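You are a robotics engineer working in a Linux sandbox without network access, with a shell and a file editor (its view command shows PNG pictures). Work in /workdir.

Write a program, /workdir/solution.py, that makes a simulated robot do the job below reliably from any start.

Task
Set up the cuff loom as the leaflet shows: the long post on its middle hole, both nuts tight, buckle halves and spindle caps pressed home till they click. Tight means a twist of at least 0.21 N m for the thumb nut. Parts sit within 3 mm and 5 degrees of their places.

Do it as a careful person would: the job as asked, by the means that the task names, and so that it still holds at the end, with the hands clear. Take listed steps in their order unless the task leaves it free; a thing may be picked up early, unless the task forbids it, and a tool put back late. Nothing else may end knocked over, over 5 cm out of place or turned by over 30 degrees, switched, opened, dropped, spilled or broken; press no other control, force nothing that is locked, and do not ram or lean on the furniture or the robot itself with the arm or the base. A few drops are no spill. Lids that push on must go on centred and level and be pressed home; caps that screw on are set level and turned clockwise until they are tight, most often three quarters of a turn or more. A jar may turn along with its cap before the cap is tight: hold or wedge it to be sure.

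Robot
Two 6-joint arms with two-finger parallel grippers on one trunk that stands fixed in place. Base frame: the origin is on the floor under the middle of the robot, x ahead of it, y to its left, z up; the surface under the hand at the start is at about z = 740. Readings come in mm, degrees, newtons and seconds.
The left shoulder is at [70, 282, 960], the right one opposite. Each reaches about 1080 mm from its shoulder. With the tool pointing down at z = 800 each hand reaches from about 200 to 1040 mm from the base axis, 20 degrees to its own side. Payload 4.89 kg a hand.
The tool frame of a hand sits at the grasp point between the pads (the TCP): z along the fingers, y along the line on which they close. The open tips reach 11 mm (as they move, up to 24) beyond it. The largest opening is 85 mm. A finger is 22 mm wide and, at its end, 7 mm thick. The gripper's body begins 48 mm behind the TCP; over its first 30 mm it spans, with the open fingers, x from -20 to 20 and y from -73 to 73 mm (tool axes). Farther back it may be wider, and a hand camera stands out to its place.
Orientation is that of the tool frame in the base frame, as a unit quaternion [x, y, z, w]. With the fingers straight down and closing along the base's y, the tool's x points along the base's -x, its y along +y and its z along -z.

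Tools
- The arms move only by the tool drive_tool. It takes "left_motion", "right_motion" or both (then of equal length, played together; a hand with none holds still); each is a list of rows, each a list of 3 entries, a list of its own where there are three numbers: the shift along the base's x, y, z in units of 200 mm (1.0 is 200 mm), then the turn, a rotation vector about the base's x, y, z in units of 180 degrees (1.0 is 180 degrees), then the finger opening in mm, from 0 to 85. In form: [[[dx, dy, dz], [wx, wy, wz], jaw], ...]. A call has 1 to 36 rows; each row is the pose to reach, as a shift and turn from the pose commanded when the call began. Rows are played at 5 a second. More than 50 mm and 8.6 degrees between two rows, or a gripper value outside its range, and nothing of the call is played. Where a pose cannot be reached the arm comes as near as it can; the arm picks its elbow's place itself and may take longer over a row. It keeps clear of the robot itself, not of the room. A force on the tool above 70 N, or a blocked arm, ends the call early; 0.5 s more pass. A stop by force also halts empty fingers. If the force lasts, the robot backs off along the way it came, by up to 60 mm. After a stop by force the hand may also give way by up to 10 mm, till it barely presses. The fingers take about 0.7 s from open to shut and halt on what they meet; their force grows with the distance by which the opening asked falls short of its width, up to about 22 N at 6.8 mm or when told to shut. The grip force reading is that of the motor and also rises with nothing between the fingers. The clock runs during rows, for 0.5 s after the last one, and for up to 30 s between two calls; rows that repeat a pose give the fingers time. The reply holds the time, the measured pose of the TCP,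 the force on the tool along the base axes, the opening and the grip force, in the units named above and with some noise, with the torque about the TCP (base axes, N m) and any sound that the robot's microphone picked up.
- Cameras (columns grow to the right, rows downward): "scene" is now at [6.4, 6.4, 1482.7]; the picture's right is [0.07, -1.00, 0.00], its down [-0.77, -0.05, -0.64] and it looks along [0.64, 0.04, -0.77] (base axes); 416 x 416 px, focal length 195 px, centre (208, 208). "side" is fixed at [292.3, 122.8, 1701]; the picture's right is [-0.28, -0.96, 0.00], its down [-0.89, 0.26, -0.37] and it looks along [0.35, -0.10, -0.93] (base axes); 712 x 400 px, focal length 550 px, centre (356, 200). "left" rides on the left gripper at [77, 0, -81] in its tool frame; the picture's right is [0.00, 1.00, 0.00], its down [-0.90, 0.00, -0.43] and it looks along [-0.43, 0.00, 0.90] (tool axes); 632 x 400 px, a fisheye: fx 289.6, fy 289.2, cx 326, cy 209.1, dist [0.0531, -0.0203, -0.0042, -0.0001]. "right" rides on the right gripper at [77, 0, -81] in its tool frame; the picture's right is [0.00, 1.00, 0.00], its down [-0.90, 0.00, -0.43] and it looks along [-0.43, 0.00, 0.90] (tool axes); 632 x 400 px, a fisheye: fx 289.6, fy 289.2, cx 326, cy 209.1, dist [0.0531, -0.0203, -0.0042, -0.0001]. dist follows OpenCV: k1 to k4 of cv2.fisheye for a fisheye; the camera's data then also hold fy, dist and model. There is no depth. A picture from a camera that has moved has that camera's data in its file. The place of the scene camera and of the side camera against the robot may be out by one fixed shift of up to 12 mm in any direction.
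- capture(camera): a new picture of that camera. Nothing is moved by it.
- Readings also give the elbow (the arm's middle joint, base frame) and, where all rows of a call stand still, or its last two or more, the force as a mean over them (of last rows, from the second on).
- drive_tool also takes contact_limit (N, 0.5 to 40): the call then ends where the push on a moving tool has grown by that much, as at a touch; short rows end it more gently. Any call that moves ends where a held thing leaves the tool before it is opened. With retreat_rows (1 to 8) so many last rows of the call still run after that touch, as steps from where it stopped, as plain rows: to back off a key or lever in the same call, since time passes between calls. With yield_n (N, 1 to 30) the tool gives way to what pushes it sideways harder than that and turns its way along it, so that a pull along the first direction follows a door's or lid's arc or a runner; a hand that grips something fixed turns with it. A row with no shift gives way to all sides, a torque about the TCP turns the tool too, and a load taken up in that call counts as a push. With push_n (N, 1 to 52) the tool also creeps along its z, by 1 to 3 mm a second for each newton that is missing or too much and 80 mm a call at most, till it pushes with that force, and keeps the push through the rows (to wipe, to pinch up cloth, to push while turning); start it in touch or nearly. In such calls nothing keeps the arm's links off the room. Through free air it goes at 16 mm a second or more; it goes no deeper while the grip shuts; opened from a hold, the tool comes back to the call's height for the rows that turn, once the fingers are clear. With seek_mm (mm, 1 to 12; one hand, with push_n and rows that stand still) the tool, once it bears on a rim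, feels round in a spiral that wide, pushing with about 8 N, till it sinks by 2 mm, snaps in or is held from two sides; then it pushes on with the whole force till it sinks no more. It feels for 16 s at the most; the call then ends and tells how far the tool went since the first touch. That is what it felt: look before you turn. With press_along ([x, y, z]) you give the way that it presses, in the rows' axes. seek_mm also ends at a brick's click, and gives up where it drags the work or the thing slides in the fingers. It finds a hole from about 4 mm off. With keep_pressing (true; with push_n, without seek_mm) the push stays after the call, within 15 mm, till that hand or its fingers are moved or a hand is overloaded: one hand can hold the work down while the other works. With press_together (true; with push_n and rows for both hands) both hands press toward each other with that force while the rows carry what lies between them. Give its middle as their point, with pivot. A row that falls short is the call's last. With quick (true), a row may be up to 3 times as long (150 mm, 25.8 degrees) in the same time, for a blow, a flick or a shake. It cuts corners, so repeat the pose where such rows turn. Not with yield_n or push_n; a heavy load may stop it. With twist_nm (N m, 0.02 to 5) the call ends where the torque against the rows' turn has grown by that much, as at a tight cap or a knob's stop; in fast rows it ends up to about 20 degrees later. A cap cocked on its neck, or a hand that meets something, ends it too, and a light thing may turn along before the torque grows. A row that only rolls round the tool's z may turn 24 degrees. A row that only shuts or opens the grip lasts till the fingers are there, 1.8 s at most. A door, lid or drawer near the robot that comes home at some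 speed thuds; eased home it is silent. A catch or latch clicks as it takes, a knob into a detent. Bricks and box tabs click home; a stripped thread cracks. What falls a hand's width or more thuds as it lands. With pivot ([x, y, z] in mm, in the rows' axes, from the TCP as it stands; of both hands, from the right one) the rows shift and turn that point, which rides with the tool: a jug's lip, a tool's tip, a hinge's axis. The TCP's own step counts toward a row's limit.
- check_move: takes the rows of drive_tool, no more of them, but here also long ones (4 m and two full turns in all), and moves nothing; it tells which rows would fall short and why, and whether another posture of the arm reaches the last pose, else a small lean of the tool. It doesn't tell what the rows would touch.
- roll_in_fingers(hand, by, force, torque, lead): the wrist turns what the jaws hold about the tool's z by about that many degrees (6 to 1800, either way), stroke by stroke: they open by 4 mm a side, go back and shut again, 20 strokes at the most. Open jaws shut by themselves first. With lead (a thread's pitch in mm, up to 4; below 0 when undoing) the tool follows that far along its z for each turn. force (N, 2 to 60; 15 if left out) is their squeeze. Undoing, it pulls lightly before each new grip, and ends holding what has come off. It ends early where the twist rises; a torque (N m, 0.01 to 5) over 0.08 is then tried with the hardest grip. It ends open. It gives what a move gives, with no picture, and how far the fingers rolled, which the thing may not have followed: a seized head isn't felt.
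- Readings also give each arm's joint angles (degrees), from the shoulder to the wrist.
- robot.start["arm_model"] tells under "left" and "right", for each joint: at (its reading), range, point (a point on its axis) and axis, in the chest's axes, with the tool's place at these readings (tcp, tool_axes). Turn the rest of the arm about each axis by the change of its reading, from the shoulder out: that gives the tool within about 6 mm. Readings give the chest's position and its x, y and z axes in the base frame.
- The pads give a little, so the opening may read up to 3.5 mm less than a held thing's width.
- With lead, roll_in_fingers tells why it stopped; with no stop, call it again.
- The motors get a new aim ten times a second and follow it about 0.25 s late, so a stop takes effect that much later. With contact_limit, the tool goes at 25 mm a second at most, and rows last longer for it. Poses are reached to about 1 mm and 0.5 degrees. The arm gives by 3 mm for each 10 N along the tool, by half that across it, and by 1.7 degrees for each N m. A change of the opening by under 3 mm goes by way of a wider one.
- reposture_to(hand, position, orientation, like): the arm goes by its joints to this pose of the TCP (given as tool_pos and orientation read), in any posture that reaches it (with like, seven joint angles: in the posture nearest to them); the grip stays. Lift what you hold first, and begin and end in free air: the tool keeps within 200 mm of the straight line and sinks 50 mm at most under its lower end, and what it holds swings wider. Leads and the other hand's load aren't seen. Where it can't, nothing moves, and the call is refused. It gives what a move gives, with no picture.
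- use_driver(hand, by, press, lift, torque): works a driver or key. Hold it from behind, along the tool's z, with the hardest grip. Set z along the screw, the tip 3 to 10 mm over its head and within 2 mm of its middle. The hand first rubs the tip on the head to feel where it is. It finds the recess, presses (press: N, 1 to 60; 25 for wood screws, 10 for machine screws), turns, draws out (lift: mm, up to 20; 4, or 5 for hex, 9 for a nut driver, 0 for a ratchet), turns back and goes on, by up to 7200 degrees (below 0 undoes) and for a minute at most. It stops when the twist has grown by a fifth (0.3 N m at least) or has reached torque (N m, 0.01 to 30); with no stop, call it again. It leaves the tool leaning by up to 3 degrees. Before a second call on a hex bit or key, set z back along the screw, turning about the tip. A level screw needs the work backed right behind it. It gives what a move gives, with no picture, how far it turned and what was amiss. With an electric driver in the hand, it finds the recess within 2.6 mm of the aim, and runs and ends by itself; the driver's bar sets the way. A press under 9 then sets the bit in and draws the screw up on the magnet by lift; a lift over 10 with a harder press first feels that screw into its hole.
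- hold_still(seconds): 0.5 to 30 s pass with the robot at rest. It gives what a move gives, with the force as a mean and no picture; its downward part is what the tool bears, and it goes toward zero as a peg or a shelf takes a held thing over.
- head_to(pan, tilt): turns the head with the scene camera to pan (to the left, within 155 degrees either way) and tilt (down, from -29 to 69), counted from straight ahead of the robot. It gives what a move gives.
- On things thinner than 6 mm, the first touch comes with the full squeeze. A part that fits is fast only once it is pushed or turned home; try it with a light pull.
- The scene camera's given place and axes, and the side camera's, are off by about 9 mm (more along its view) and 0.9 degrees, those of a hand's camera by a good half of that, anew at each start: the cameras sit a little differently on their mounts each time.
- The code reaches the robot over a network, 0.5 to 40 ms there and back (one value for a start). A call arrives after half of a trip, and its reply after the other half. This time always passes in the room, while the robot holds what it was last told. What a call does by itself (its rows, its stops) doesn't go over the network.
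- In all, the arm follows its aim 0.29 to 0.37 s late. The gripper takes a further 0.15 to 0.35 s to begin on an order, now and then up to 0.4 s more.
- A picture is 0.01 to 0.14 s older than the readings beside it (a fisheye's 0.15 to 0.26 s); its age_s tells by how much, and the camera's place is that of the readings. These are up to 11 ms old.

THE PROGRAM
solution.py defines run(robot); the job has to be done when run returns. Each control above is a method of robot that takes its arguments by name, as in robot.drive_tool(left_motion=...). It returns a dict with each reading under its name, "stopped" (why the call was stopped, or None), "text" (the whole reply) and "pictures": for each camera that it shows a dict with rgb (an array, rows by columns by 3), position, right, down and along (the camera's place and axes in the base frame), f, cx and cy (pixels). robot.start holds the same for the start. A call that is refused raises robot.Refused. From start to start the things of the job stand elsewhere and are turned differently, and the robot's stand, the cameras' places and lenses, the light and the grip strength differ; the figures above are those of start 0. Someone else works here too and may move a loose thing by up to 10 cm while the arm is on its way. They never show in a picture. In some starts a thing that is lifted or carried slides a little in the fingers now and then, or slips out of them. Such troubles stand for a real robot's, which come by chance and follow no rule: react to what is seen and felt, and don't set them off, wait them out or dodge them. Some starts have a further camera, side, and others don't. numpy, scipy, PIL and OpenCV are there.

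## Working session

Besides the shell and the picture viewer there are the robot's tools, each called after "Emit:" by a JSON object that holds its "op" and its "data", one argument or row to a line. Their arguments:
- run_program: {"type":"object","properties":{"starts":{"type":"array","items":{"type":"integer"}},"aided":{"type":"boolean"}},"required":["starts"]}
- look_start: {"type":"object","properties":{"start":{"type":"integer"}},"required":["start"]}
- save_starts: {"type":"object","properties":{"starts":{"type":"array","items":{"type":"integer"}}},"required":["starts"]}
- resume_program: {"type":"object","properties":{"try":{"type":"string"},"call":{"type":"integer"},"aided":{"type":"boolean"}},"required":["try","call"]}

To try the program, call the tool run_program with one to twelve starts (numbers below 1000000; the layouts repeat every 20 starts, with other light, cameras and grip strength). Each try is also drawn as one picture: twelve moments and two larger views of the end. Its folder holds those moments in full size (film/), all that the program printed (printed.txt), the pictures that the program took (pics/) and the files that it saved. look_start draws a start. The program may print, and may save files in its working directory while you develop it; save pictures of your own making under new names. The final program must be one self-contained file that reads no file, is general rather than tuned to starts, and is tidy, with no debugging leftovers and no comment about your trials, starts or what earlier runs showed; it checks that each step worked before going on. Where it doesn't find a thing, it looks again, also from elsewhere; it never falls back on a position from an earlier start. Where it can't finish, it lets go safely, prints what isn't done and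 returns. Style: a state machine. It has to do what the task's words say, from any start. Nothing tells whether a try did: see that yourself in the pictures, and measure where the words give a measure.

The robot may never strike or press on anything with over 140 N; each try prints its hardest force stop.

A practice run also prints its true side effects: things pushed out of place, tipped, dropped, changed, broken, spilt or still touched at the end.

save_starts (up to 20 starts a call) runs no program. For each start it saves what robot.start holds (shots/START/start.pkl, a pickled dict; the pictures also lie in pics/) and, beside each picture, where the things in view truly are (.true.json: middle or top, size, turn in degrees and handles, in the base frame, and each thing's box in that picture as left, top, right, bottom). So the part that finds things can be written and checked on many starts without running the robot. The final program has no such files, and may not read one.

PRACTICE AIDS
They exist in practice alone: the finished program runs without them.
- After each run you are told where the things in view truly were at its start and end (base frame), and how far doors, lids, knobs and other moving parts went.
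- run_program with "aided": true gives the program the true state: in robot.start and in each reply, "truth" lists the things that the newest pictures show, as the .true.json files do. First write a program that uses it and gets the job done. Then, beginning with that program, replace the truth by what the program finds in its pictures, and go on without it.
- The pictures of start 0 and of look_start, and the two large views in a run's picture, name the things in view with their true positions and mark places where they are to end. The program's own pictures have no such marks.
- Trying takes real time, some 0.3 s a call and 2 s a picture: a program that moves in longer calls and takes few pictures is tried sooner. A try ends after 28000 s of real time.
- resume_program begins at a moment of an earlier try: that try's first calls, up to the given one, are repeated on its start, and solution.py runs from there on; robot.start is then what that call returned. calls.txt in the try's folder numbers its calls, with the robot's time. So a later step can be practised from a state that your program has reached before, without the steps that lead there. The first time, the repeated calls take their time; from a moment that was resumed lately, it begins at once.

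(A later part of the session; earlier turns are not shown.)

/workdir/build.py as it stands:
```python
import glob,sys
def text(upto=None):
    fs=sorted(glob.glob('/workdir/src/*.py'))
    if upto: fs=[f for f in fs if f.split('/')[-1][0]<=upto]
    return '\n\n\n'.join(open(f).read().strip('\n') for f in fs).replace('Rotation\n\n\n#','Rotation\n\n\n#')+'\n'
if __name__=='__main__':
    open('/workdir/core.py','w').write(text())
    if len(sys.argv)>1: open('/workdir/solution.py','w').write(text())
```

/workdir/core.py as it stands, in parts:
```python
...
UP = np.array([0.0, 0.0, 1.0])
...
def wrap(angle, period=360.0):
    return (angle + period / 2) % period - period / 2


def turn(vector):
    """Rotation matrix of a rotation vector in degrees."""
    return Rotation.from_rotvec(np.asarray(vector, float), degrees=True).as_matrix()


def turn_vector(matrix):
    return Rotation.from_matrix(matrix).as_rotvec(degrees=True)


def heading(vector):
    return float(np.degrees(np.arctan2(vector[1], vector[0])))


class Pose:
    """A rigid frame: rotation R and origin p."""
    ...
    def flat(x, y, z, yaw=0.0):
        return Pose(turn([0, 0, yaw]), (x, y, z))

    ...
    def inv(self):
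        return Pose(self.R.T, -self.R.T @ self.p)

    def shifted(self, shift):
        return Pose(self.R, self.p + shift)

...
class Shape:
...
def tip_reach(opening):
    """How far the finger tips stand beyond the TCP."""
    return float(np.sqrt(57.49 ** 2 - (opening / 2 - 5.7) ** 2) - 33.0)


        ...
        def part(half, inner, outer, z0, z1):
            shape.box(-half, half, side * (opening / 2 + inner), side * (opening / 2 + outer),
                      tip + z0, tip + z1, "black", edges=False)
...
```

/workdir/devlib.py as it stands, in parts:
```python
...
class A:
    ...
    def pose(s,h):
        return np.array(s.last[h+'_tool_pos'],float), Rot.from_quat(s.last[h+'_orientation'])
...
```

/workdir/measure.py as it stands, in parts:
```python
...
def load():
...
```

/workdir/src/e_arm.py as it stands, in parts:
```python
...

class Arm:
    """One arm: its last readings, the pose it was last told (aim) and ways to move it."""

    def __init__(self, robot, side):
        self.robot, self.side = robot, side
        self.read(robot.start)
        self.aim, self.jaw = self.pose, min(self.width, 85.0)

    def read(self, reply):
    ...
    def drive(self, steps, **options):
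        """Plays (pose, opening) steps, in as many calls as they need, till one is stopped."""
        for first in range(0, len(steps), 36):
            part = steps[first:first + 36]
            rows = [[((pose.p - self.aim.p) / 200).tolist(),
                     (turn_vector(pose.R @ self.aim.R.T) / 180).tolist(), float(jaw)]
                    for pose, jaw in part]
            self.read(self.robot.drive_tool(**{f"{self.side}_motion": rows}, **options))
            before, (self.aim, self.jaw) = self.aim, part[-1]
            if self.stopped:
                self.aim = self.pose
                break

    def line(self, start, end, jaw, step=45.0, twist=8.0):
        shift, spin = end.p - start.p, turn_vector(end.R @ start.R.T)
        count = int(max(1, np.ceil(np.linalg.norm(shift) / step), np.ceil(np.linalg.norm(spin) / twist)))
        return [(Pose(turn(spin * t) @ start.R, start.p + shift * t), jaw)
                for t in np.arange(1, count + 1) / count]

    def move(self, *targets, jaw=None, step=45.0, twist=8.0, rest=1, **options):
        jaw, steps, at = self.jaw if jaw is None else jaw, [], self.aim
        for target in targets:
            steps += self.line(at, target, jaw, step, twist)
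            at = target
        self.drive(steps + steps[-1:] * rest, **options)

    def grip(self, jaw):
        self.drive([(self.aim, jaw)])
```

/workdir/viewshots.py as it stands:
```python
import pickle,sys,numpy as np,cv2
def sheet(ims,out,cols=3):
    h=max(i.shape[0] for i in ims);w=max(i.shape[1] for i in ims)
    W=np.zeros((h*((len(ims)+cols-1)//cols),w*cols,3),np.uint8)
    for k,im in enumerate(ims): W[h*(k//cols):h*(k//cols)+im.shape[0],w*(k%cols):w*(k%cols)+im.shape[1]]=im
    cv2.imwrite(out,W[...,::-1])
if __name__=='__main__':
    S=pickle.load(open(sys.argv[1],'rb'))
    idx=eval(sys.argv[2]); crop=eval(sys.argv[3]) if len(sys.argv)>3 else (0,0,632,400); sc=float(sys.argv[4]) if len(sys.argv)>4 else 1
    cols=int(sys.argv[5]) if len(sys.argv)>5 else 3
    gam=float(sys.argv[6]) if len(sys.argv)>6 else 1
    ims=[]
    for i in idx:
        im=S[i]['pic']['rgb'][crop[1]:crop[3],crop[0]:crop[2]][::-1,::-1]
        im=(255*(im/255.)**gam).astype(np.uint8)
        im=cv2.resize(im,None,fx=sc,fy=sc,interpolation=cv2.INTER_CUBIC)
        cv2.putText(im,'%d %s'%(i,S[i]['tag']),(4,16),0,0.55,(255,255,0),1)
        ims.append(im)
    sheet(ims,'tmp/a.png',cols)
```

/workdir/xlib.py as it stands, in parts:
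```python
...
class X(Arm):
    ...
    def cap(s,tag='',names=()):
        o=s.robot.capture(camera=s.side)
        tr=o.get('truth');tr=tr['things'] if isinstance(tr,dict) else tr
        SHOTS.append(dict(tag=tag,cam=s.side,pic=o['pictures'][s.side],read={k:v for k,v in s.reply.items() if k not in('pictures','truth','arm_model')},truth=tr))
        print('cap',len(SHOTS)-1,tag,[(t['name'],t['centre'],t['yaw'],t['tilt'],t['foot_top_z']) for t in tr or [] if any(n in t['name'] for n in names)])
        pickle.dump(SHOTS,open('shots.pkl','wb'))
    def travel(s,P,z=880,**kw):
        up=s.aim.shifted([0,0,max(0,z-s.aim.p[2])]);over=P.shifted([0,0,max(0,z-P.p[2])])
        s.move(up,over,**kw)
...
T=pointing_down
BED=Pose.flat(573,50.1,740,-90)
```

```bash
cd /workdir && cat runs/013_start0/printed.txt | cut -c1-330|head -36
```

```text
r t489 [ 480.7 -400.1  951.8] yaw 180.0 tilt [ 0.23 -0.  ] F [-0.4  0.2  0.1] T [-0.02 -0.02 -0.02] w 48.4 0.0 j6 -16.0 
l t492 [604.5 359.2 879.7] yaw -168.1 tilt [0.1  0.13] F [-1.   0.8  0.1] T [0.   0.01 0.  ] w 48.3 0.1 j6 4.2 
l t494 [605.6 359.3 764.9] yaw -168.2 tilt [0.11 0.01] F [ 0.4  0.3 -1.2] T [-0.01 -0.02  0.  ] w 48.3 0.0 j6 4.1 
l t496 [605.6 359.3 765. ] yaw -168.1 tilt [0.11 0.01] F [-0.24  0.26 -0.02] T [-0.01  0.02  0.  ] w 33.9 21.5 j6 4.1 
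cap 0 grip []
l t500 [572.3  23.5 879.5] yaw -89.5 tilt [0.08 0.41] F [1.1 0.4 0.2] T [0.   0.   0.02] w 33.9 22.5 j6 116.3 
l t501 [573.   23.7 831.1] yaw -89.5 tilt [0.08 0.41] F [-1.4 -0.1 -0.4] T [0.05 0.01 0.04] w 33.9 21.5 j6 116.2 
cap 1 before [('cuff loom bed', [604.0, 50.0, 761.0], -90.0, 0, [740.0, 782.0]), ('red buckle socket', [573.0, 15.0, 813.0], -103.0, 91, [806.0, 819.0])]
l t505 [572.3  -2.7 830.7] yaw -89.8 tilt [-0.08  0.73] F [-1.2 -4.1 -1.2] T [-0.03  0.03  0.01] w 33.9 22.1 j6 117.9 stopped in row 16 (left hand): the force on the tool changed by as much as was asked; the 
cap 2 in [('cuff loom bed', [604.0, 50.0, 761.0], -90.0, 0, [740.0, 782.0]), ('red buckle socket', [572.0, -12.0, 812.0], -127.0, 91, [805.0, 819.0])]
l t506 [572.1  -1.7 830.4] yaw -89.5 tilt [-0.41  0.24] F [-0.4  0.1 -0.9] T [ 0.04  0.04 -0.02] w 33.9 21.7 j6 118.1 stopped in row 4 (left hand): the force on the tool changed by as much as was asked; the c
l t508 [573.   -1.9 830.8] yaw -89.5 tilt [0.08 0.24] F [ 0.07  0.26 -0.04] T [ 0.02 -0.03  0.  ] w 48.5 0.1 j6 118.3 
cap 3 open [('cuff loom bed', [604.0, 50.0, 761.0], -90.0, 0, [740.0, 782.0]), ('red buckle socket', [572.0, -11.0, 812.0], -96.0, 91, [806.0, 819.0])]
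l t509 [573.   -1.7 890.3] yaw -89.5 tilt [0.08 0.24] F [-0.8 -0.4  0.3] T [-0.01 -0.02  0.02] w 48.5 0.1 j6 118.3 
l t512 [635.   26.6 891.6] yaw -27.7 tilt [-0.34  0.55] F [-0.3  0.  -0.4] T [-0.02  0.01 -0.01] w 23.8 0.1 j6 175.4 
     > left hand out of reach, approached as far as the arm can: row 10 (row 10: joint 6 at its end (1 is at the shoulder); short by 7.0 mm and 8.0 degrees)
l t514 [635.2  26.2 822.3] yaw -27.8 tilt [-0.36  0.44] F [ 0.2  0.4 -0.2] T [-0.01 -0.01  0.04] w 23.8 0.1 j6 175.4 
cap 4 pre []
l t515 [634.6  26.2 822.4] yaw -27.8 tilt [-0.36  0.44] F [0.03 0.39 0.04] T [-0.01  0.    0.02] w 0.1 17.8 j6 175.4 
cap 5 grip []
l t517 [634.2  26.3 842.1] yaw -27.8 tilt [-0.36  0.44] F [-0.2  0.3  0.2] T [-0.02  0.04 -0.03] w 0.1 17.5 j6 175.4 
cap 6 lift [('bobbin spindle', [748.0, 76.0, 781.0], 90.0, 0, [744.0, 819.0]), ('bobbin spindle', [748.0, 24.0, 781.0], 90.0, 0, [744.0, 819.0]), ('spindle cap', [491.0, 232.0, 749.0], -36.0, 0, [740.0, 758.0]), ('spindle cap', [493.0, -186.0, 749.0], -54.0, 0, [740.0, 758.0])]
l t521 [421.4  -4.1 900.8] yaw -145.6 tilt [0.48 0.39] F [-0.4 -0.4  0.4] T [ 0.   -0.01  0.01] w 0.1 17.8 j6 70.2 
l t523 [421.5  -4.1 839.8] yaw -145.6 tilt [0.48 0.39] F [-0.8 -0.5 -0.5] T [ 0.    0.01 -0.02] w 0.1 17.7 j6 70.2 
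cap 7 over [('bobbin spindle', [748.0, 76.0, 781.0], 90.0, 0, [744.0, 819.0]), ('bobbin spindle', [748.0, 24.0, 781.0], 90.0, 0, [744.0, 819.0]), ('spindle cap', [491.0, 232.0, 749.0], -36.0, 0, [740.0, 758.0]), ('spindle cap', [493.0, -186.0, 749.0], -54.0, 0, [740.0, 758.0])]
l t526 [421.1  -4.2 823.5] yaw -145.6 tilt [0.48 0.39] F [ 1.1  0.2 -0.2] T [-0.02  0.03  0.01] w 0.1 17.6 j6 70.3 
cap 8 touch [('bobbin spindle', [748.0, 76.0, 781.0], 90.0, 0, [744.0, 819.0]), ('bobbin spindle', [748.0, 24.0, 781.0], 90.0, 0, [744.0, 819.0]), ('spindle cap', [491.0, 232.0, 749.0], -36.0, 0, [740.0, 758.0]), ('spindle cap', [493.0, -186.0, 749.0], -54.0, 0, [740.0, 758.0])]
l t528 [421.2  -4.2 823.5] yaw -145.6 tilt [0.42 0.97] F [-0.12  0.06  0.1 ] T [ 0.    0.01 -0.01] w 24.2 0.0 j6 70.1 
l t529 [420.9  -4.2 873.3] yaw -145.6 tilt [0.23 0.79] F [ 0.5 -0.5 -0.5] T [0.01 0.03 0.  ] w 24.2 0.2 j6 70.1 
cap 9 done [('bobbin spindle', [748.0, 76.0, 781.0], 90.0, 0, [744.0, 819.0]), ('bobbin spindle', [748.0, 24.0, 781.0], 90.0, 0, [744.0, 819.0]), ('spindle cap', [491.0, 232.0, 749.0], -36.0, 0, [740.0, 758.0]), ('spindle cap', [493.0, -186.0, 749.0], -54.0, 0, [740.0, 758.0])]
l t533 [629.  -24.3 890.6] yaw -31.8 tilt [-0.68  0.55] F [0.9 0.2 0.7] T [-0.01  0.   -0.01] w 24.2 0.2 j6 175.2 
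     > left hand out of reach, approached as far as the arm can: row 16 (row 16: joint 6 at its end (1 is at the shoulder); short by 6.0 mm and 4.0 degrees)
l t535 [628.7 -24.2 822. ] yaw -31.8 tilt [-0.68  0.55] F [ 0.3 -0.3  0.2] T [-0.02 -0.01 -0.04] w 24.2 0.0 j6 175.2 
cap 10 pre []
l t536 [628.8 -24.2 822. ] yaw -31.8 tilt [-0.68  0.55] F [-0.06 -0.14  0.26] T [-0.02  0.02  0.  ] w 0.0 17.8 j6 175.2 
cap 11 grip []
```

```bash
cd /workdir
python3 - <<'EOF'
s=open('src/e_arm.py').read()
s=s.replace('''class Arm:''','''class Fault(Exception):
    """Something didn't go as it should; the message says what."""


class Arm:''')
s=s.replace('''        self.read(robot.start)
''','''        self.sign = 1.0 if side == "left" else -1.0
        self.shoulder = np.array([70.0, 282.0 * self.sign, 960.0])
        self.read(robot.start)
''')
s=s.replace('''            before, (self.aim, self.jaw) = self.aim, part[-1]
            if self.stopped:
''','''            self.aim, self.jaw = part[-1]
            if "out of reach" in self.reply["text"]:
                self.aim = self.pose
                raise Fault(f"the {self.side} hand can't reach that far")
            if self.stopped:
''')
s=s.replace('''        shift, spin = end.p - start.p, turn_vector(end.R @ start.R.T)
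        count = int(max(1, np.ceil(np.linalg.norm(shift) / step), np.ceil(np.linalg.norm(spin) / twist)))
        return [(Pose(turn(spin * t) @ start.R, start.p + shift * t), jaw)
                for t in np.arange(1, count + 1) / count]
''','''        """Steps along a straight line, turning the way that keeps the wrist within its range."""
        shift = end.p - start.p
        spin = (self.wrist(end) - self.wrist(start)
                + wrap(heading(end.p - self.shoulder) - heading(start.p - self.shoulder)))
        lean = turn_vector(start.R.T @ turn(-spin * UP) @ end.R)
        angle = abs(spin) + np.linalg.norm(lean)
        count = int(max(1, np.ceil(np.linalg.norm(shift) / step), np.ceil(angle / twist)))
        return [(Pose(turn(spin * t * UP) @ start.R @ turn(lean * t), start.p + shift * t), jaw)
                for t in np.arange(1, count + 1) / count]
''')
s=s.replace('''    def line(self''','''    def wrist(self, pose):
        """About how far the last joint stands from its middle at this pose."""
        return wrap(heading(pose.R[:, 1]) - 90 - heading(pose.p - self.shoulder))

    def line(self''')
open('src/e_arm.py','w').write(s)
EOF
python3 build.py
cat > solution.py <<'EOF'
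import sys,time; sys.path.insert(0,'/workdir')
from xlib import *
def run(robot):
    L=X(robot,'left',0);R=X(robot,'right')
    way=BED.R[:,0]
    for k in range(12):
        L.move(L.aim.shifted(1.0*way),step=0.5,rest=2,contact_limit=25)
        if 'snap' in L.reply['text']: break
    L.cap('in',['socket','bed'])
    L.grip(48);L.cap('open',['socket','bed'])
    L.move(L.aim.shifted([0,0,60]))
    for y,u,off in ((76,-45,0),(24,45,2)):
        G=T([748,y,819-22+tip_reach(8)],90)
        L.travel(G,jaw=24,z=890);L.move(G,step=20);L.cap('pre');L.grip(0);L.cap('grip')
        held=L.pose.inv()@Pose.flat(748,y,744,0)
        L.move(L.aim.shifted([0,0,20]),step=4,contact_limit=10);L.cap('lift',['bobbin spindle'])
        dst=Pose.flat(*BED([u,75,6]),0);P=(dst@held.inv()).shifted([off,0,0])
        L.travel(P,z=900);L.move(P.shifted([0,0,15]),step=20);L.cap('over',['bobbin spindle'])
        L.move(P.shifted([0,0,-2]),step=1.5,contact_limit=4);L.cap('touch',['bobbin spindle'])
        if L.pose.p[2]>P.p[2]+3:
            L.drive([(L.aim,0)],push_n=10,seek_mm=4);L.aim=L.pose;L.cap('seek',['bobbin spindle'])
        L.grip(24);L.move(L.aim.shifted([0,0,50]));L.cap('done',['bobbin spindle'])
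EOF
sed -n 1,12p runs/013_start0/calls.txt | head -0; grep -n "" runs/013_start0/calls.txt | sed -n 175,186p
```

```text
175:175 489.4 s drive_tool
176:176 492.1 s drive_tool
177:177 494.2 s drive_tool
178:178 496.3 s drive_tool
179:179 496.3 s capture
180:180 499.8 s drive_tool
181:181 501.3 s drive_tool
182:182 501.3 s capture
183:183 505.1 s drive_tool
184:184 505.1 s capture
185:185 506.5 s drive_tool
186:186 507.8 s drive_tool
```

Emit:
{"op": "resume_program", "data": {
  "try": "013_start0",
  "call": 184,
  "aided": true
}}

```text
start 0: the program ran to its end; ended at 578 s after 46 calls; force stops 0; side effects: none; picture: runs/014_start0/film.png
truly, at the start (base frame, mm): cuff loom bed middle [604.0, 50.0, 761.0], turned -90.0 degrees; short post middle [668.0, -110.0, 770.0], turned 88.0 degrees; long post middle [702.0, 242.0, 770.0], turned -71.0 degrees; bobbin spindle middle [748.0, 76.0, 781.0], turned 90.0 degrees; orange bobbin middle [492.0, 344.0, 762.0], turned 26.0 degrees; bobbin spindle middle [748.0, 24.0, 781.0], turned 90.0 degrees; green bobbin middle [718.0, -253.0, 762.0], turned 0.0 degrees; red buckle tongue middle [621.0, -269.0, 746.0], turned 20.0 degrees; red buckle socket middle [597.0, 357.0, 746.0], turned -169.0 degrees; thumb nut middle [698.0, 382.0, 747.0], turned 90.0 degrees; thumb nut middle [748.0, -139.0, 747.0], turned 80.0 degrees; spindle cap middle [491.0, 232.0, 749.0], turned -36.0 degrees; spindle cap middle [493.0, -186.0, 749.0], turned -54.0 degrees; pin block middle [573.0, -360.0, 752.0], turned -78.0 degrees; guide plate middle [678.0, -350.0, 745.0], turned -98.0 degrees; white sample bracelet middle [594.0, 523.0, 749.0], turned -58.0 degrees
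truly, at the end (base frame, mm): cuff loom bed middle [604.0, 50.0, 761.0], turned -90.0 degrees; short post middle [572.0, 208.0, 788.0], turned -91.0 degrees; long post middle [572.0, -81.0, 788.0], turned 85.0 degrees; bobbin spindle middle [647.0, 95.0, 782.0], turned 99.0 degrees; orange bobbin middle [492.0, 344.0, 762.0], turned 26.0 degrees; bobbin spindle middle [647.0, 5.0, 782.0], turned 92.0 degrees; green bobbin middle [718.0, -253.0, 762.0], turned 0.0 degrees; red buckle tongue middle [572.0, 167.0, 812.0], turned -15.0 degrees; red buckle socket middle [572.0, -16.0, 812.0], turned -122.0 degrees; thumb nut middle [572.0, 235.0, 773.0], turned -21.0 degrees; thumb nut middle [572.0, -115.0, 773.0], turned 179.0 degrees; spindle cap middle [491.0, 232.0, 749.0], turned -36.0 degrees; spindle cap middle [493.0, -186.0, 749.0], turned -54.0 degrees; pin block middle [573.0, -360.0, 752.0], turned -78.0 degrees; cuff loom leaflet middle [889.0, 32.0, 873.0], turned -88.0 degrees; guide plate middle [678.0, -350.0, 745.0], turned -98.0 degrees
] F [0.03 0.17 0.22] T [-0.01  0.01  0.01] w 23.7 0.0 j6 -71.8 
l t556 [647.3  95.2 868.9] yaw 90.8 tilt [-0.16  0.32] F [ 0.5  0.6 -0.8] T [-0.02 -0.02  0.02] w 23.7 0.0 j6 -71.8 
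cap 8 done [('bobbin spindle', [647.0, 95.0, 782.0], 99.0, 0, [744.0, 819.0]), ('bobbin spindle', [748.0, 24.0, 781.0], 90.0, 0, [744.0, 819.0])]
l t557 [747.5  24.  890.6] yaw 89.9 tilt [ 0.08 -0.08] F [-0.7 -0.4 -0.1] T [0.02 0.   0.01] w 23.7 0.1 j6 -69.9 
l t559 [747.7  24.1 822.1] yaw 89.9 tilt [-0.   -0.16] F [-0.3  0.  -0.1] T [-0.03  0.01  0.  ] w 23.7 0.0 j6 -69.9 
cap 9 pre []
l t560 [747.7  24.  822.2] yaw 89.9 tilt [-0.   -0.16] F [ 0.1  -0.02 -0.07] T [-0.02 -0.02 -0.02] w 7.9 21.5 j6 -69.8 
cap 10 grip []
l t562 [748.6  24.3 841.6] yaw 89.9 tilt [-0.   -0.16] F [ 0.1  0.  -0.6] T [ 0.01 -0.02 -0.01] w 7.9 21.5 j6 -69.9 
cap 11 lift [('bobbin spindle', [647.0, 95.0, 782.0], 99.0, 0, [744.0, 819.0]), ('bobbin spindle', [749.0, 24.0, 801.0], 90.0, 0, [763.0, 838.0])]
l t564 [649.6   5.4 900.3] yaw 89.9 tilt [-0.   -0.16] F [0.1 0.4 0.5] T [ 0.01 -0.01  0.02] w 7.9 21.9 j6 -65.6 
l t566 [649.7   4.7 839.3] yaw 89.9 tilt [-0.   -0.16] F [-0.6  0.4  0.2] T [ 0.01 -0.06 -0.02] w 7.9 21.5 j6 -65.6 
cap 12 over [('bobbin spindle', [647.0, 95.0, 782.0], 99.0, 0, [744.0, 819.0]), ('bobbin spindle', [650.0, 5.0, 799.0], 90.0, 0, [761.0, 836.0])]
l t568 [649.7   4.4 836.1] yaw 89.9 tilt [-0.   -0.16] F [ 1.2 -0.3 -0.5] T [-0.03  0.03  0.02] w 7.9 21.5 j6 -65.6 stopped in row 5 (left hand): the force on the tool changed by as much as was asked; the c
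cap 13 touch [('bobbin spindle', [647.0, 95.0, 782.0], 99.0, 0, [744.0, 819.0]), ('bobbin spindle', [650.0, 4.0, 795.0], 90.0, 0, [758.0, 833.0])]
l t575 [646.5   4.4 818.6] yaw 89.8 tilt [ 0.08 -0.57] F [-0.29  0.38  6.33] T [ 0.    0.02 -0.02] w 7.9 21.3 j6 -65.4 stopped in row 1 (left hand): it sank and bears again, or is held from two sides; the comm
     > the left tool went since the first touch: [-3.4, -0.2, -17.2]
cap 14 seek [('bobbin spindle', [647.0, 95.0, 782.0], 99.0, 0, [744.0, 819.0]), ('bobbin spindle', [647.0, 5.0, 782.0], 92.0, 1, [744.0, 819.0])]
l t576 [646.5   4.5 818.5] yaw 89.8 tilt [ 0.08 -0.57] F [ 0.03 -0.12  0.14] T [0.   0.02 0.03] w 23.6 0.1 j6 -65.4 
l t578 [646.8   4.3 868.8] yaw 89.8 tilt [ 0.08 -0.57] F [0.2 0.5 0.1] T [0.01 0.   0.  ] w 23.6 0.3 j6 -65.5 
cap 15 done [('bobbin spindle', [647.0, 95.0, 782.0], 99.0, 0, [744.0, 819.0]), ('bobbin spindle', [647.0, 5.0, 782.0], 92.0, 0, [744.0, 819.0])]
```

```bash
cd /workdir && cat runs/014_start0/printed.txt | cut -c1-250|head -36
```

```text
l t507 [572.2  -2.5 830.8] yaw -89.6 tilt [-0.24  0.4 ] F [-2.46 -1.9   1.07] T [-0.04  0.07 -0.13] w 34.2 21.8 j6 118.2 
l t508 [572.2  -2.6 830.9] yaw -89.6 tilt [-0.08  0.4 ] F [-3.01  1.25  1.29] T [-0.05  0.17 -0.08] w 34.2 21.8 j6 118.2 
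l t510 [572.2  -2.6 830.9] yaw -89.5 tilt [0.08 0.41] F [-3.74  3.38  1.68] T [ 0.03  0.07 -0.09] w 34.2 21.1 j6 118.3 
l t511 [572.2  -2.7 831. ] yaw -89.5 tilt [0.16 0.32] F [-4.    6.89  1.92] T [ 0.05  0.   -0.09] w 34.2 21.6 j6 118.4 
l t512 [572.1  -3.6 830.8] yaw -89.4 tilt [0.24 0.41] F [-2.54  7.87  1.6 ] T [ 0.14  0.06 -0.01] w 34.2 22.0 j6 118.6 
l t514 [572.1  -4.9 831. ] yaw -89.4 tilt [0.32 0.33] F [-2.47  8.31  1.17] T [ 0.1   0.03 -0.06] w 34.2 22.2 j6 118.7 
l t516 [572.   -5.6 831. ] yaw -89.4 tilt [0.32 0.33] F [-2.31  7.86  1.16] T [ 0.13  0.08 -0.04] w 34.2 21.9 j6 118.8 
l t517 [572.1  -7.  831. ] yaw -89.4 tilt [0.32 0.33] F [-2.42  7.84  0.87] T [ 0.12  0.01 -0.06] w 34.2 21.3 j6 118.9 
     > heard: snap
cap 0 in [('cuff loom bed', [604.0, 50.0, 761.0], -90.0, 0, [740.0, 782.0]), ('red buckle socket', [572.0, -16.0, 812.0], -113.0, 90, [806.0, 819.0])]
l t519 [572.1  -7.  831. ] yaw -89.4 tilt [0.32 0.33] F [-0.19 -0.12  0.13] T [-0.03  0.    0.01] w 48.3 0.1 j6 118.9 
cap 1 open [('cuff loom bed', [604.0, 50.0, 761.0], -90.0, 0, [740.0, 782.0]), ('red buckle socket', [572.0, -16.0, 812.0], -116.0, 90, [806.0, 819.0])]
l t520 [573.1  -9.3 891.2] yaw -89.4 tilt [-0.16  0.32] F [ 0.1  0.6 -0.5] T [ 0.02 -0.06 -0.03] w 48.3 0.1 j6 118.9 
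l t526 [748.6  77.7 889.8] yaw 90.2 tilt [-0.    0.65] F [ 1.   0.6 -0.1] T [ 0.    0.05 -0.01] w 23.6 0.1 j6 -73.4 
l t528 [747.6  78.3 821.7] yaw 90.3 tilt [-0.    0.65] F [0.1 0.1 0.2] T [ 0.   -0.03 -0.03] w 23.6 0.1 j6 -73.4 
cap 2 pre []
l t529 [747.8  78.2 821.8] yaw 90.3 tilt [-0.    0.65] F [ 0.38 -0.14  0.12] T [ 0.   -0.02 -0.01] w 7.8 21.7 j6 -73.4 
cap 3 grip []
l t531 [748.5  77.4 841.7] yaw 90.3 tilt [-0.    0.65] F [ 0.9 -0.7 -1.8] T [ 0.    0.01 -0.02] w 7.8 22.2 j6 -73.4 
cap 4 lift [('bobbin spindle', [748.0, 75.0, 801.0], 90.0, 0, [764.0, 839.0]), ('bobbin spindle', [748.0, 24.0, 781.0], 90.0, 0, [744.0, 819.0])]
l t533 [648.4  98.7 900.4] yaw 90.8 tilt [-0.17  0.97] F [ 0.2 -0.4 -0.4] T [ 0.    0.01 -0.01] w 7.8 21.6 j6 -72.3 
l t535 [648.4  99.1 839. ] yaw 90.8 tilt [-0.09  0.89] F [0.  0.5 0.1] T [0.03 0.   0.02] w 7.8 21.6 j6 -72.3 
cap 5 over [('bobbin spindle', [648.0, 97.0, 799.0], 90.0, 1, [761.0, 836.0]), ('bobbin spindle', [748.0, 24.0, 781.0], 90.0, 0, [744.0, 819.0])]
l t536 [648.7  98.8 835.7] yaw 90.8 tilt [-0.25  0.89] F [0.7 0.2 0.3] T [ 0.02 -0.03  0.02] w 7.8 21.7 j6 -72.3 stopped in row 6 (left hand): the force on the tool changed by as much as was asked; the c
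cap 6 touch [('bobbin spindle', [648.0, 97.0, 796.0], 90.0, 1, [758.0, 833.0]), ('bobbin spindle', [748.0, 24.0, 781.0], 90.0, 0, [744.0, 819.0])]
l t553 [647.7  94.9 818.7] yaw 90.8 tilt [-0.16  0.32] F [-0.08  0.03  7.02] T [ 0.01 -0.01 -0.02] w 7.8 22.1 j6 -71.8 stopped in row 1 (left hand): it sank and bears again, or is held from two sides; the comm
     > the left tool went since the first touch: [-1.2, -3.8, -17.1]
cap 7 seek [('bobbin spindle', [647.0, 93.0, 782.0], 99.0, 3, [744.0, 820.0]), ('bobbin spindle', [748.0, 24.0, 781.0], 90.0, 0, [744.0, 819.0])]
l t554 [647.7  94.9 818.7] yaw 90.8 tilt [-0.16  0.32] F [0.03 0.17 0.22] T [-0.01  0.01  0.01] w 23.7 0.0 j6 -71.8 
l t556 [647.3  95.2 868.9] yaw 90.8 tilt [-0.16  0.32] F [ 0.5  0.6 -0.8] T [-0.02 -0.02  0.02] w 23.7 0.0 j6 -71.8 
cap 8 done [('bobbin spindle', [647.0, 95.0, 782.0], 99.0, 0, [744.0, 819.0]), ('bobbin spindle', [748.0, 24.0, 781.0], 90.0, 0, [744.0, 819.0])]
l t557 [747.5  24.  890.6] yaw 89.9 tilt [ 0.08 -0.08] F [-0.7 -0.4 -0.1] T [0.02 0.   0.01] w 23.7 0.1 j6 -69.9 
l t559 [747.7  24.1 822.1] yaw 89.9 tilt [-0.   -0.16] F [-0.3  0.  -0.1] T [-0.03  0.01  0.  ] w 23.7 0.0 j6 -69.9 
cap 9 pre []
l t560 [747.7  24.  822.2] yaw 89.9 tilt [-0.   -0.16] F [ 0.1  -0.02 -0.07] T [-0.02 -0.02 -0.02] w 7.9 21.5 j6 -69.8 
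cap 10 grip []
```

```bash
cd /workdir
cat > solution.py <<'EOF'
import sys,time; sys.path.insert(0,'/workdir')
from xlib import *
def run(robot):
    L=X(robot,'left');R=X(robot,'right')
    N=['bobbin']
    L.move(T([480,450,950],180))
    for A,(x,y),(sx,sy),off in ((L,(491.7,344.1),(647,95),0),(R,(718,-253),(647,5),2.5)):
        G=T([x,y,784-14+tip_reach(52)],90)
        A.travel(G,jaw=70,z=890);A.move(G,step=20);A.grip(0);A.cap('grip')
        held=A.pose.inv()@Pose.flat(x,y,740,0)
        P=(Pose.flat(sx,sy,761,0)@held.inv()).shifted([off,0,0])
        A.travel(P,z=P.p[2]+85);A.move(P.shifted([0,0,62]),step=20);A.cap('over',N)
        A.move(P.shifted([0,0,-3]),step=2,contact_limit=3);A.cap('touch',N)
        if A.pose.p[2]>P.p[2]+5:
            A.drive([(A.aim,0)],push_n=6,seek_mm=4);A.aim=A.pose;A.cap('seek',N)
        A.grip(66);A.move(A.aim.shifted([0,0,70]));A.cap('done',N)
        A.move(T([480,450*A.sign,950],180))
    N=['cap']
    for A,(x,y),(sx,sy),off in ((L,(491.3,231.5),(647,95),0),(R,(493,-186),(647,5),2.5)):
        G=T([x,y,744+tip_reach(20)],90)
        A.travel(G,jaw=36,z=890);A.move(G,step=20);A.grip(0);A.cap('grip')
        held=A.pose.inv()@Pose.flat(x,y,740,0)
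        P=(Pose.flat(sx,sy,819,0)@held.inv()).shifted([off,0,0])
        A.travel(P,z=890);A.move(P.shifted([0,0,4]),step=20);A.cap('over',N)
        A.move(P.shifted([0,0,-16]),step=1.5,contact_limit=4);A.cap('touch',N)
        if off:
            A.drive([(A.aim,0)],push_n=20,seek_mm=4);A.aim=A.pose;A.cap('seek',N)
        else:
            for k in range(20):
                A.move(A.aim.shifted([0,0,-1]),step=0.5,rest=2)
                if A.force[2]>25 or 'heard' in A.reply['text']: break
            A.cap('pressed',N)
        A.grip(36);A.move(A.aim.shifted([0,0,50]));A.cap('done',N)
        A.move(T([480,450*A.sign,950],180))
EOF
```

```text
(no output)
```

Emit:
{"op": "resume_program", "data": {
  "try": "014_start0",
  "call": 230,
  "aided": true
}}

```text
start 0: the program ran to its end; ended at 723 s after 69 calls; force stops 0; side effects: none; picture: runs/015_start0/film.png
truly, at the start (base frame, mm): cuff loom bed middle [604.0, 50.0, 761.0], turned -90.0 degrees; short post middle [668.0, -110.0, 770.0], turned 88.0 degrees; long post middle [702.0, 242.0, 770.0], turned -71.0 degrees; bobbin spindle middle [748.0, 76.0, 781.0], turned 90.0 degrees; orange bobbin middle [492.0, 344.0, 762.0], turned 26.0 degrees; bobbin spindle middle [748.0, 24.0, 781.0], turned 90.0 degrees; green bobbin middle [718.0, -253.0, 762.0], turned 0.0 degrees; red buckle tongue middle [621.0, -269.0, 746.0], turned 20.0 degrees; red buckle socket middle [597.0, 357.0, 746.0], turned -169.0 degrees; thumb nut middle [698.0, 382.0, 747.0], turned 90.0 degrees; thumb nut middle [748.0, -139.0, 747.0], turned 80.0 degrees; spindle cap middle [491.0, 232.0, 749.0], turned -36.0 degrees; spindle cap middle [493.0, -186.0, 749.0], turned -54.0 degrees; pin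 block middle [573.0, -360.0, 752.0], turned -78.0 degrees; guide plate middle [678.0, -350.0, 745.0], turned -98.0 degrees; white sample bracelet middle [594.0, 523.0, 749.0], turned -58.0 degrees
truly, at the end (base frame, mm): cuff loom bed middle [604.0, 50.0, 761.0], turned -90.0 degrees; short post middle [572.0, 208.0, 788.0], turned -91.0 degrees; long post middle [572.0, -81.0, 788.0], turned 85.0 degrees; bobbin spindle middle [647.0, 95.0, 782.0], turned 115.0 degrees; orange bobbin middle [647.0, 95.0, 784.0], turned 23.0 degrees; bobbin spindle middle [647.0, 5.0, 782.0], turned 95.0 degrees; green bobbin middle [784.0, 28.0, 773.0], turned -14.0 degrees; red buckle tongue middle [572.0, 167.0, 812.0], turned -15.0 degrees; red buckle socket middle [572.0, -16.0, 812.0], turned -136.0 degrees; thumb nut middle [572.0, 235.0, 773.0], turned -21.0 degrees; thumb nut middle [572.0, -115.0, 773.0], turned 179.0 degrees; spindle cap middle [647.0, 95.0, 818.0], turned -36.0 degrees; spindle cap middle [647.0, 5.0, 818.0], turned -57.0 degrees; purple sample bracelet middle [472.0, 527.0, 749.0], turned 132.0 degrees; pin block middle [573.0, -360.0, 752.0], turned -78.0 degrees; white sample bracelet middle [594.0, 523.0, 749.0], turned -58.0 degrees
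 [493.0, -186.0, 749.0], -54.0, 0, [740.0, 758.0])]
l t679 [645.   93.8 835.6] yaw 90.2 tilt [-0.16  0.32] F [0.76 0.2  0.95] T [-0.02 -0.03 -0.02] w 36.1 0.0 j6 -72.3 
l t680 [644.6  93.7 885.7] yaw 90.2 tilt [-0.32  0.16] F [-0.2 -0.3  0. ] T [ 0.01  0.04 -0.01] w 36.1 0.1 j6 -72.3 
cap 13 done [('spindle cap', [647.0, 95.0, 818.0], -36.0, 0, [809.0, 827.0]), ('spindle cap', [493.0, -186.0, 749.0], -54.0, 0, [740.0, 758.0])]
l t684 [479.2 450.2 950.2] yaw 179.9 tilt [-0.   -0.34] F [ 0.2 -0.1 -0.6] T [ 0.    0.01 -0.04] w 36.1 0.1 j6 -22.8 
r t688 [ 491.9 -185.7  887.8] yaw 89.9 tilt [-0.24  0.41] F [-0.7 -0.4  0.9] T [ 0.02 -0.02 -0.03] w 35.8 0.0 j6 102.8 
r t691 [ 491.5 -185.9  766. ] yaw 90.0 tilt [-0.16  0.49] F [-0.8 -0.2  0.8] T [0.02 0.   0.01] w 35.8 0.1 j6 102.7 
r t692 [ 491.5 -185.9  765.9] yaw 90.0 tilt [-0.16  0.49] F [-0.14  0.04 -0.11] T [0.02 0.03 0.04] w 19.8 22.0 j6 102.7 
cap 14 grip []
r t695 [647.    5.5 887.3] yaw 90.0 tilt [-0.32  0.81] F [-0.3 -0.2 -0.6] T [0.01 0.04 0.  ] w 19.8 21.5 j6 115.3 
r t696 [647.2   5.6 846.5] yaw 90.0 tilt [-0.32  0.81] F [-0.1  0.1  0. ] T [ 0.02  0.02 -0.01] w 19.8 21.6 j6 115.3 
cap 15 over [('spindle cap', [647.0, 95.0, 818.0], -36.0, 0, [809.0, 827.0]), ('spindle cap', [647.0, 5.0, 830.0], -54.0, 1, [820.0, 839.0])]
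r t699 [647.6   5.7 835.5] yaw 89.8 tilt [-0.4   0.73] F [ 0.  -0.3 -0.1] T [ 0.04 -0.03  0.01] w 19.8 21.9 j6 115.3 stopped in row 11 (right hand): the force on the tool changed by as much as was asked; the
     > heard: snap
cap 16 touch [('spindle cap', [647.0, 95.0, 818.0], -36.0, 0, [809.0, 827.0]), ('spindle cap', [648.0, 5.0, 819.0], -54.0, 0, [809.0, 828.0])]
r t717 [646.    4.9 830.6] yaw 90.6 tilt [-0.08  0.4 ] F [ 0.54 -0.18  7.55] T [ 0.01 -0.08  0.04] w 19.8 22.0 j6 114.6 
     > the right tool went since the first touch: [-1.6, -0.7, -4.9]
cap 17 seek [('spindle cap', [647.0, 95.0, 818.0], -36.0, 0, [809.0, 827.0]), ('spindle cap', [646.0, 4.0, 819.0], -58.0, 1, [809.0, 828.0])]
r t718 [646.    4.9 830.6] yaw 90.6 tilt [-0.08  0.24] F [ 0.23 -0.2   0.17] T [ 0.02 -0.01 -0.03] w 35.9 0.1 j6 114.6 
r t720 [644.9   4.9 876.6] yaw 90.6 tilt [-0.17  0.81] F [-0.4  0.2  0.7] T [ 0.01 -0.03  0.01] w 35.9 0.0 j6 114.6 
cap 18 done [('spindle cap', [647.0, 95.0, 818.0], -36.0, 0, [809.0, 827.0]), ('spindle cap', [647.0, 5.0, 818.0], -57.0, 0, [809.0, 827.0])]
r t723 [ 478.6 -449.   945.6] yaw -179.8 tilt [-0.46 -0.23] F [ 0.2 -0.4  0.2] T [-0.03  0.02 -0.01] w 35.9 0.0 j6 -22.5
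```

```bash
cd /workdir && cat runs/015_start0/printed.txt | sed "s/('bobbin spindle'[^)]*),\? \?//g" | cut -c1-250|head -60
```

```text
l t582 [480.5 448.9 949.3] yaw 179.9 tilt [0.11 0.23] F [-0.2 -0.2  0.6] T [ 0.02 -0.03 -0.01] w 23.8 0.0 j6 -22.5 
l t586 [491.4 343.2 889.5] yaw 90.0 tilt [0.08 0.24] F [-1.   0.8  0.1] T [0.   0.01 0.  ] w 70.7 0.1 j6 -97.6 
l t588 [491.7 343.6 790.2] yaw 90.2 tilt [0.08 0.24] F [-0.9  0.6 -0.6] T [ 0.01  0.   -0.05] w 70.7 0.0 j6 -97.6 
l t590 [491.6 343.6 790.4] yaw 90.2 tilt [0.08 0.08] F [0.23 0.05 0.02] T [-0.04  0.04 -0.01] w 48.8 22.0 j6 -97.6 
cap 0 grip []
l t594 [646.8  95.7 895.8] yaw 90.2 tilt [0.08 0.08] F [ 0.1  0.6 -0.2] T [0.05 0.01 0.01] w 48.8 21.7 j6 -72.5 
l t596 [646.1  95.8 873.1] yaw 90.2 tilt [0.08 0.08] F [-0.2  0.1 -0.4] T [-0.05  0.   -0.01] w 48.8 22.4 j6 -72.5 
cap 1 over [('orange bobbin', [646.0, 96.0, 845.0], 26.0, 0, [823.0, 867.0]), ('green bobbin', [718.0, -253.0, 762.0], 0.0, 0, [740.0, 784.0])]
l t603 [646.6  95.1 812.5] yaw 90.1 tilt [0.16 0.  ] F [0.9 0.1 1.1] T [ 0.01 -0.03 -0.02] w 47.9 20.2 j6 -72.4 stopped in row 33 (left hand): the force on the tool changed by as much as was asked; the 
cap 2 touch [('orange bobbin', [647.0, 95.0, 784.0], 23.0, 0, [762.0, 806.0]), ('green bobbin', [718.0, -253.0, 762.0], 0.0, 0, [740.0, 784.0])]
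l t604 [645.4  94.8 812.6] yaw 90.1 tilt [0.08 0.08] F [ 0.58 -0.14 -0.15] T [-0.01 -0.04  0.  ] w 65.7 0.1 j6 -72.4 
l t607 [647.2  94.  882. ] yaw 90.1 tilt [0.08 0.08] F [ 0.2 -0.1  0. ] T [ 0.03  0.   -0.03] w 65.7 0.0 j6 -72.4 
cap 3 done [('orange bobbin', [647.0, 95.0, 784.0], 23.0, 0, [762.0, 806.0]), ('green bobbin', [718.0, -253.0, 762.0], 0.0, 0, [740.0, 784.0])]
l t610 [478.6 449.5 949.6] yaw -179.9 tilt [-0.11 -0.23] F [-0.1 -0.4  0.4] T [ 0.    0.02 -0.02] w 65.7 0.1 j6 -22.6 
r t614 [ 717.6 -252.9  890. ] yaw 89.8 tilt [0. 0.] F [ 1.2 -0.3  0. ] T [-0.02 -0.02  0.01] w 70.3 0.1 j6 93.0 
r t616 [ 717.8 -252.9  791.3] yaw 90.0 tilt [0. 0.] F [-0.7 -0.7  0.8] T [0.   0.01 0.01] w 70.3 0.0 j6 92.9 
r t618 [ 717.9 -252.9  791.4] yaw 90.0 tilt [-0.   -0.16] F [-0.09  0.    0.02] T [ 0.   -0.01 -0.03] w 51.6 21.8 j6 92.9 
cap 4 grip []
r t621 [648.5   4.  897.3] yaw 90.0 tilt [ 0.08 -0.08] F [ 0.3 -0.5  0.4] T [ 0.04 -0.01 -0.01] w 51.6 22.0 j6 115.2 
r t622 [649.4   4.6 874.3] yaw 90.0 tilt [0. 0.] F [ 1.2 -0.9 -0.1] T [0.   0.04 0.  ] w 51.6 21.6 j6 115.2 
cap 5 over [('orange bobbin', [647.0, 95.0, 784.0], 23.0, 0, [762.0, 806.0]), ('green bobbin', [649.0, 5.0, 845.0], 0.0, 0, [823.0, 867.0])]
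r t623 [649.4   5.  870.7] yaw 90.0 tilt [0. 0.] F [0.4 0.4 1.2] T [ 0.    0.03 -0.02] w 51.6 22.0 j6 115.2 stopped in row 4 (right hand): the force on the tool changed by as much as was asked; the 
cap 6 touch [('orange bobbin', [647.0, 95.0, 784.0], 23.0, 0, [762.0, 806.0]), ('green bobbin', [649.0, 5.0, 841.0], 0.0, 0, [819.0, 863.0])]
r t641 [650.3   5.  870.6] yaw 89.7 tilt [-0.   -0.32] F [-0.26 -0.05  5.74] T [-0.01  0.13  0.  ] w 51.6 21.7 j6 115.5 
     > the right tool went since the first touch: [0.7, 0.0, -0.2]
cap 7 seek [('orange bobbin', [647.0, 95.0, 784.0], 23.0, 0, [762.0, 806.0]), ('green bobbin', [650.0, 6.0, 841.0], 0.0, 0, [819.0, 863.0])]
r t642 [650.2   5.  870.6] yaw 89.7 tilt [-0.   -0.32] F [-0.09 -0.17  0.23] T [-0.03  0.   -0.02] w 66.6 0.1 j6 115.4 
r t644 [649.4   4.9 937.8] yaw 89.7 tilt [-0.   -0.32] F [-0.7 -0.1 -0.2] T [-0.01  0.01  0.01] w 66.6 0.0 j6 115.5 
cap 8 done [('orange bobbin', [647.0, 95.0, 784.0], 23.0, 0, [762.0, 806.0]), ('green bobbin', [784.0, 28.0, 773.0], -14.0, 60, [737.0, 810.0])]
r t647 [ 479.  -449.9  947.9] yaw -179.9 tilt [-0.23 -0.  ] F [ 0.3 -0.3  0.5] T [ 0.02 -0.03 -0.02] w 66.6 0.1 j6 -22.6 
l t651 [490.4 230.6 889.3] yaw 90.2 tilt [-0.24  0.08] F [0.7 0.2 0.8] T [-0.01 -0.01 -0.01] w 36.4 0.0 j6 -82.8 
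l t653 [490.5 230.5 767.6] yaw 90.2 tilt [-0.24  0.08] F [-0.4  0.2 -0.4] T [-0.01 -0.05 -0.01] w 36.4 0.0 j6 -82.7 
l t655 [490.5 230.5 767.6] yaw 90.2 tilt [-0.24  0.08] F [-0.03  0.03 -0.26] T [ 0.01 -0.03 -0.01] w 19.8 22.4 j6 -82.7 
cap 9 grip []
l t658 [644.7  93.7 890.9] yaw 90.2 tilt [-0.24  0.08] F [-0.5 -0.8 -0.4] T [-0.02 -0.02  0.03] w 19.8 21.7 j6 -72.3 
l t659 [645.   93.7 850.6] yaw 90.2 tilt [-0.24  0.08] F [-0.6 -0.6 -0.1] T [ 0.01 -0.05 -0.02] w 19.8 22.4 j6 -72.3 
cap 10 over [('spindle cap', [645.0, 95.0, 832.0], -36.0, 0, [823.0, 841.0]), ('spindle cap', [493.0, -186.0, 749.0], -54.0, 0, [740.0, 758.0])]
l t661 [645.4  93.7 846.8] yaw 90.2 tilt [-0.24  0.08] F [0.1 0.5 0.6] T [0.04 0.02 0.02] w 19.8 21.7 j6 -72.3 stopped in row 6 (left hand): the force on the tool changed by as much as was asked; the c
cap 11 touch [('spindle cap', [645.0, 95.0, 828.0], -36.0, 0, [819.0, 837.0]), ('spindle cap', [493.0, -186.0, 749.0], -54.0, 0, [740.0, 758.0])]
l t663 [645.4  93.7 846.8] yaw 90.2 tilt [-0.24  0.08] F [-0.08 -0.1   2.99] T [-0.04 -0.05 -0.01] w 19.8 22.1 j6 -72.3 
l t664 [645.1  93.9 844.2] yaw 90.2 tilt [-0.16  0.16] F [0.11 0.3  3.12] T [-0.02  0.03 -0.01] w 19.8 21.3 j6 -72.3 
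l t666 [645.1  93.8 843.5] yaw 90.2 tilt [-0.24  0.08] F [ 0.17  0.11 -0.27] T [-0.03  0.   -0.01] w 19.8 21.8 j6 -72.3 
l t667 [645.3  93.6 842.3] yaw 90.2 tilt [-0.24  0.08] F [-0.26 -0.01 -0.16] T [ 0.   -0.02  0.  ] w 19.8 21.8 j6 -72.3 
l t669 [645.4  93.5 841.3] yaw 90.2 tilt [-0.24  0.08] F [ 0.16  0.11 -0.09] T [0.   0.06 0.03] w 19.8 22.0 j6 -72.3 
l t670 [645.4  93.6 840.4] yaw 90.2 tilt [-0.24  0.08] F [ 0.07  0.11 -0.3 ] T [-0.02  0.02 -0.02] w 19.8 21.6 j6 -72.3 
l t672 [645.4  93.6 839.3] yaw 90.2 tilt [-0.24  0.08] F [0.2  0.2  0.11] T [0.01 0.   0.01] w 19.8 22.3 j6 -72.3 
l t673 [645.3  93.9 838.5] yaw 90.2 tilt [-0.24  0.08] F [ 0.58 -0.06  0.09] T [ 0.04 -0.04 -0.01] w 19.8 21.8 j6 -72.3 
l t675 [645.4  93.8 838.2] yaw 90.2 tilt [-0.24  0.08] F [0.26 0.24 1.7 ] T [ 0.   -0.01 -0.01] w 19.8 21.7 j6 -72.3 
l t676 [645.5  93.9 838. ] yaw 90.2 tilt [-0.24  0.08] F [ 0.35 -0.08  2.75] T [ 0.02 -0.02  0.  ] w 19.8 21.9 j6 -72.3 
l t678 [645.4  93.6 837.1] yaw 90.2 tilt [-0.16 -0.16] F [2.13 0.33 2.81] T [-0.01 -0.13  0.04] w 19.8 21.9 j6 -72.2 
     > heard: snap
cap 12 pressed [('spindle cap', [646.0, 95.0, 819.0], -36.0, 0, [810.0, 828.0]), ('spindle cap', [493.0, -186.0, 749.0], -54.0, 0, [740.0, 758.0])]
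l t679 [645.   93.8 835.6] yaw 90.2 tilt [-0.16  0.32] F [0.76 0.2  0.95] T [-0.02 -0.03 -0.02] w 36.1 0.0 j6 -72.3 
l t680 [644.6  93.7 885.7] yaw 90.2 tilt [-0.32  0.16] F [-0.2 -0.3  0. ] T [ 0.01  0.04 -0.01] w 36.1 0.1 j6 -72.3 
cap 13 done [('spindle cap', [647.0, 95.0, 818.0], -36.0, 0, [809.0, 827.0]), ('spindle cap', [493.0, -186.0, 749.0], -54.0, 0, [740.0, 758.0])]
l t684 [479.2 450.2 950.2] yaw 179.9 tilt [-0.   -0.34] F [ 0.2 -0.1 -0.6] T [ 0.    0.01 -0.04] w 36.1 0.1 j6 -22.8 
r t688 [ 491.9 -185.7  887.8] yaw 89.9 tilt [-0.24  0.41] F [-0.7 -0.4  0.9] T [ 0.02 -0.02 -0.03] w 35.8 0.0 j6 102.8 
r t691 [ 491.5 -185.9  766. ] yaw 90.0 tilt [-0.16  0.49] F [-0.8 -0.2  0.8] T [0.02 0.   0.01] w 35.8 0.1 j6 102.7 
r t692 [ 491.5 -185.9  765.9] yaw 90.0 tilt [-0.16  0.49] F [-0.14  0.04 -0.11] T [0.02 0.03 0.04] w 19.8 22.0 j6 102.7 
cap 14 grip []
```

```bash
cd /workdir
python3 viewshots.py runs/015_start0/shots.pkl "[1,3,6,8,10,13]" "(0,0,632,400)" 1 2 0.8
python3 - <<'EOF'
import json,glob,numpy as np
JOB=('post','nut','buckle','spindle cap','bobbin')
for s in range(20):
    T={}
    for f in sorted(glob.glob(f'/workdir/shots/{s}/pics/*.true.json')):
        for t in json.load(open(f))['things']: T[(t['name'],tuple(t['centre']))]=t
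    T=list(T.values());out=[]
    for a in T:
        if not any(j in a['name'] for j in JOB) or a['name'] in('ball post','bobbin spindle'): continue
        for b in T:
            if a is b: continue
            d=np.array(a['centre'][:2])-b['centre'][:2]
            sz=sorted(b['size']);h=b['foot_top_z'][1]-740
            if 'post' in b['name'] and 'ball' not in b['name']: L,W=b['size'][2],40
            elif 'tongue' in b['name']: L,W=40,40
            elif 'leaflet' in b['name']: L,W=sz[1] if h>200 else sz[2],sz[0]
            else: L,W=b['size'][:2]
            c,si=np.cos(np.radians(b['yaw'])),np.sin(np.radians(b['yaw']))
            u,v=abs(c*d[0]+si*d[1])-L/2,abs(-si*d[0]+c*d[1])-W/2
            dist=np.hypot(max(u,0),max(v,0))
            if dist<45 or (h>100 and dist<130): out.append('%s~%s(%d,h%d)'%(a['name'].split()[-1],b['name'].split()[-1],dist,h))
    print(s,' '.join(out))
print([ (t['name'],t['centre'],t['size'],t['yaw']) for t in T if 'leaflet' in t['name']])
EOF
```

```text
0 post~bed(0,h42) post~bed(24,h42) cap~bed(38,h42) cap~bed(40,h42)
1 nut~tongue(42,h13) cap~spindle(37,h79)
2 nut~nut(39,h15) nut~nut(40,h15) cap~bracelet(41,h20)
3 post~bed(23,h42) post~bed(5,h42) nut~tongue(42,h13) cap~bed(39,h42)
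4 post~bed(25,h42) post~bed(22,h42)
5 post~bed(38,h42) post~bed(13,h42)
6 post~bed(1,h42) post~bed(0,h42) cap~nut(43,h15) cap~bed(42,h42) cap~spindle(38,h79)
7 
8 post~bed(0,h42) post~bed(41,h42)
9 post~bed(0,h42) post~bed(32,h42) post~leaflet(123,h265) socket~bed(40,h42) nut~bed(40,h42) cap~post(38,h61) cap~leaflet(63,h265)
10 nut~tongue(44,h13) cap~bobbin(37,h44)
11 post~bed(25,h42) post~bed(0,h42) socket~bed(40,h42) cap~bobbin(43,h44)
12 cap~bed(34,h42)
13 post~bed(0,h42) post~cap(41,h18) post~bed(17,h42) cap~bed(41,h42) cap~post(30,h61)
14 post~bed(44,h42) nut~plate(36,h10)
15 cap~bed(36,h42)
16 cap~post(40,h61) cap~post(41,h61)
17 
18 post~bed(19,h42) post~bed(36,h42)
19 post~bed(41,h42) cap~post(35,h61)
[]
```

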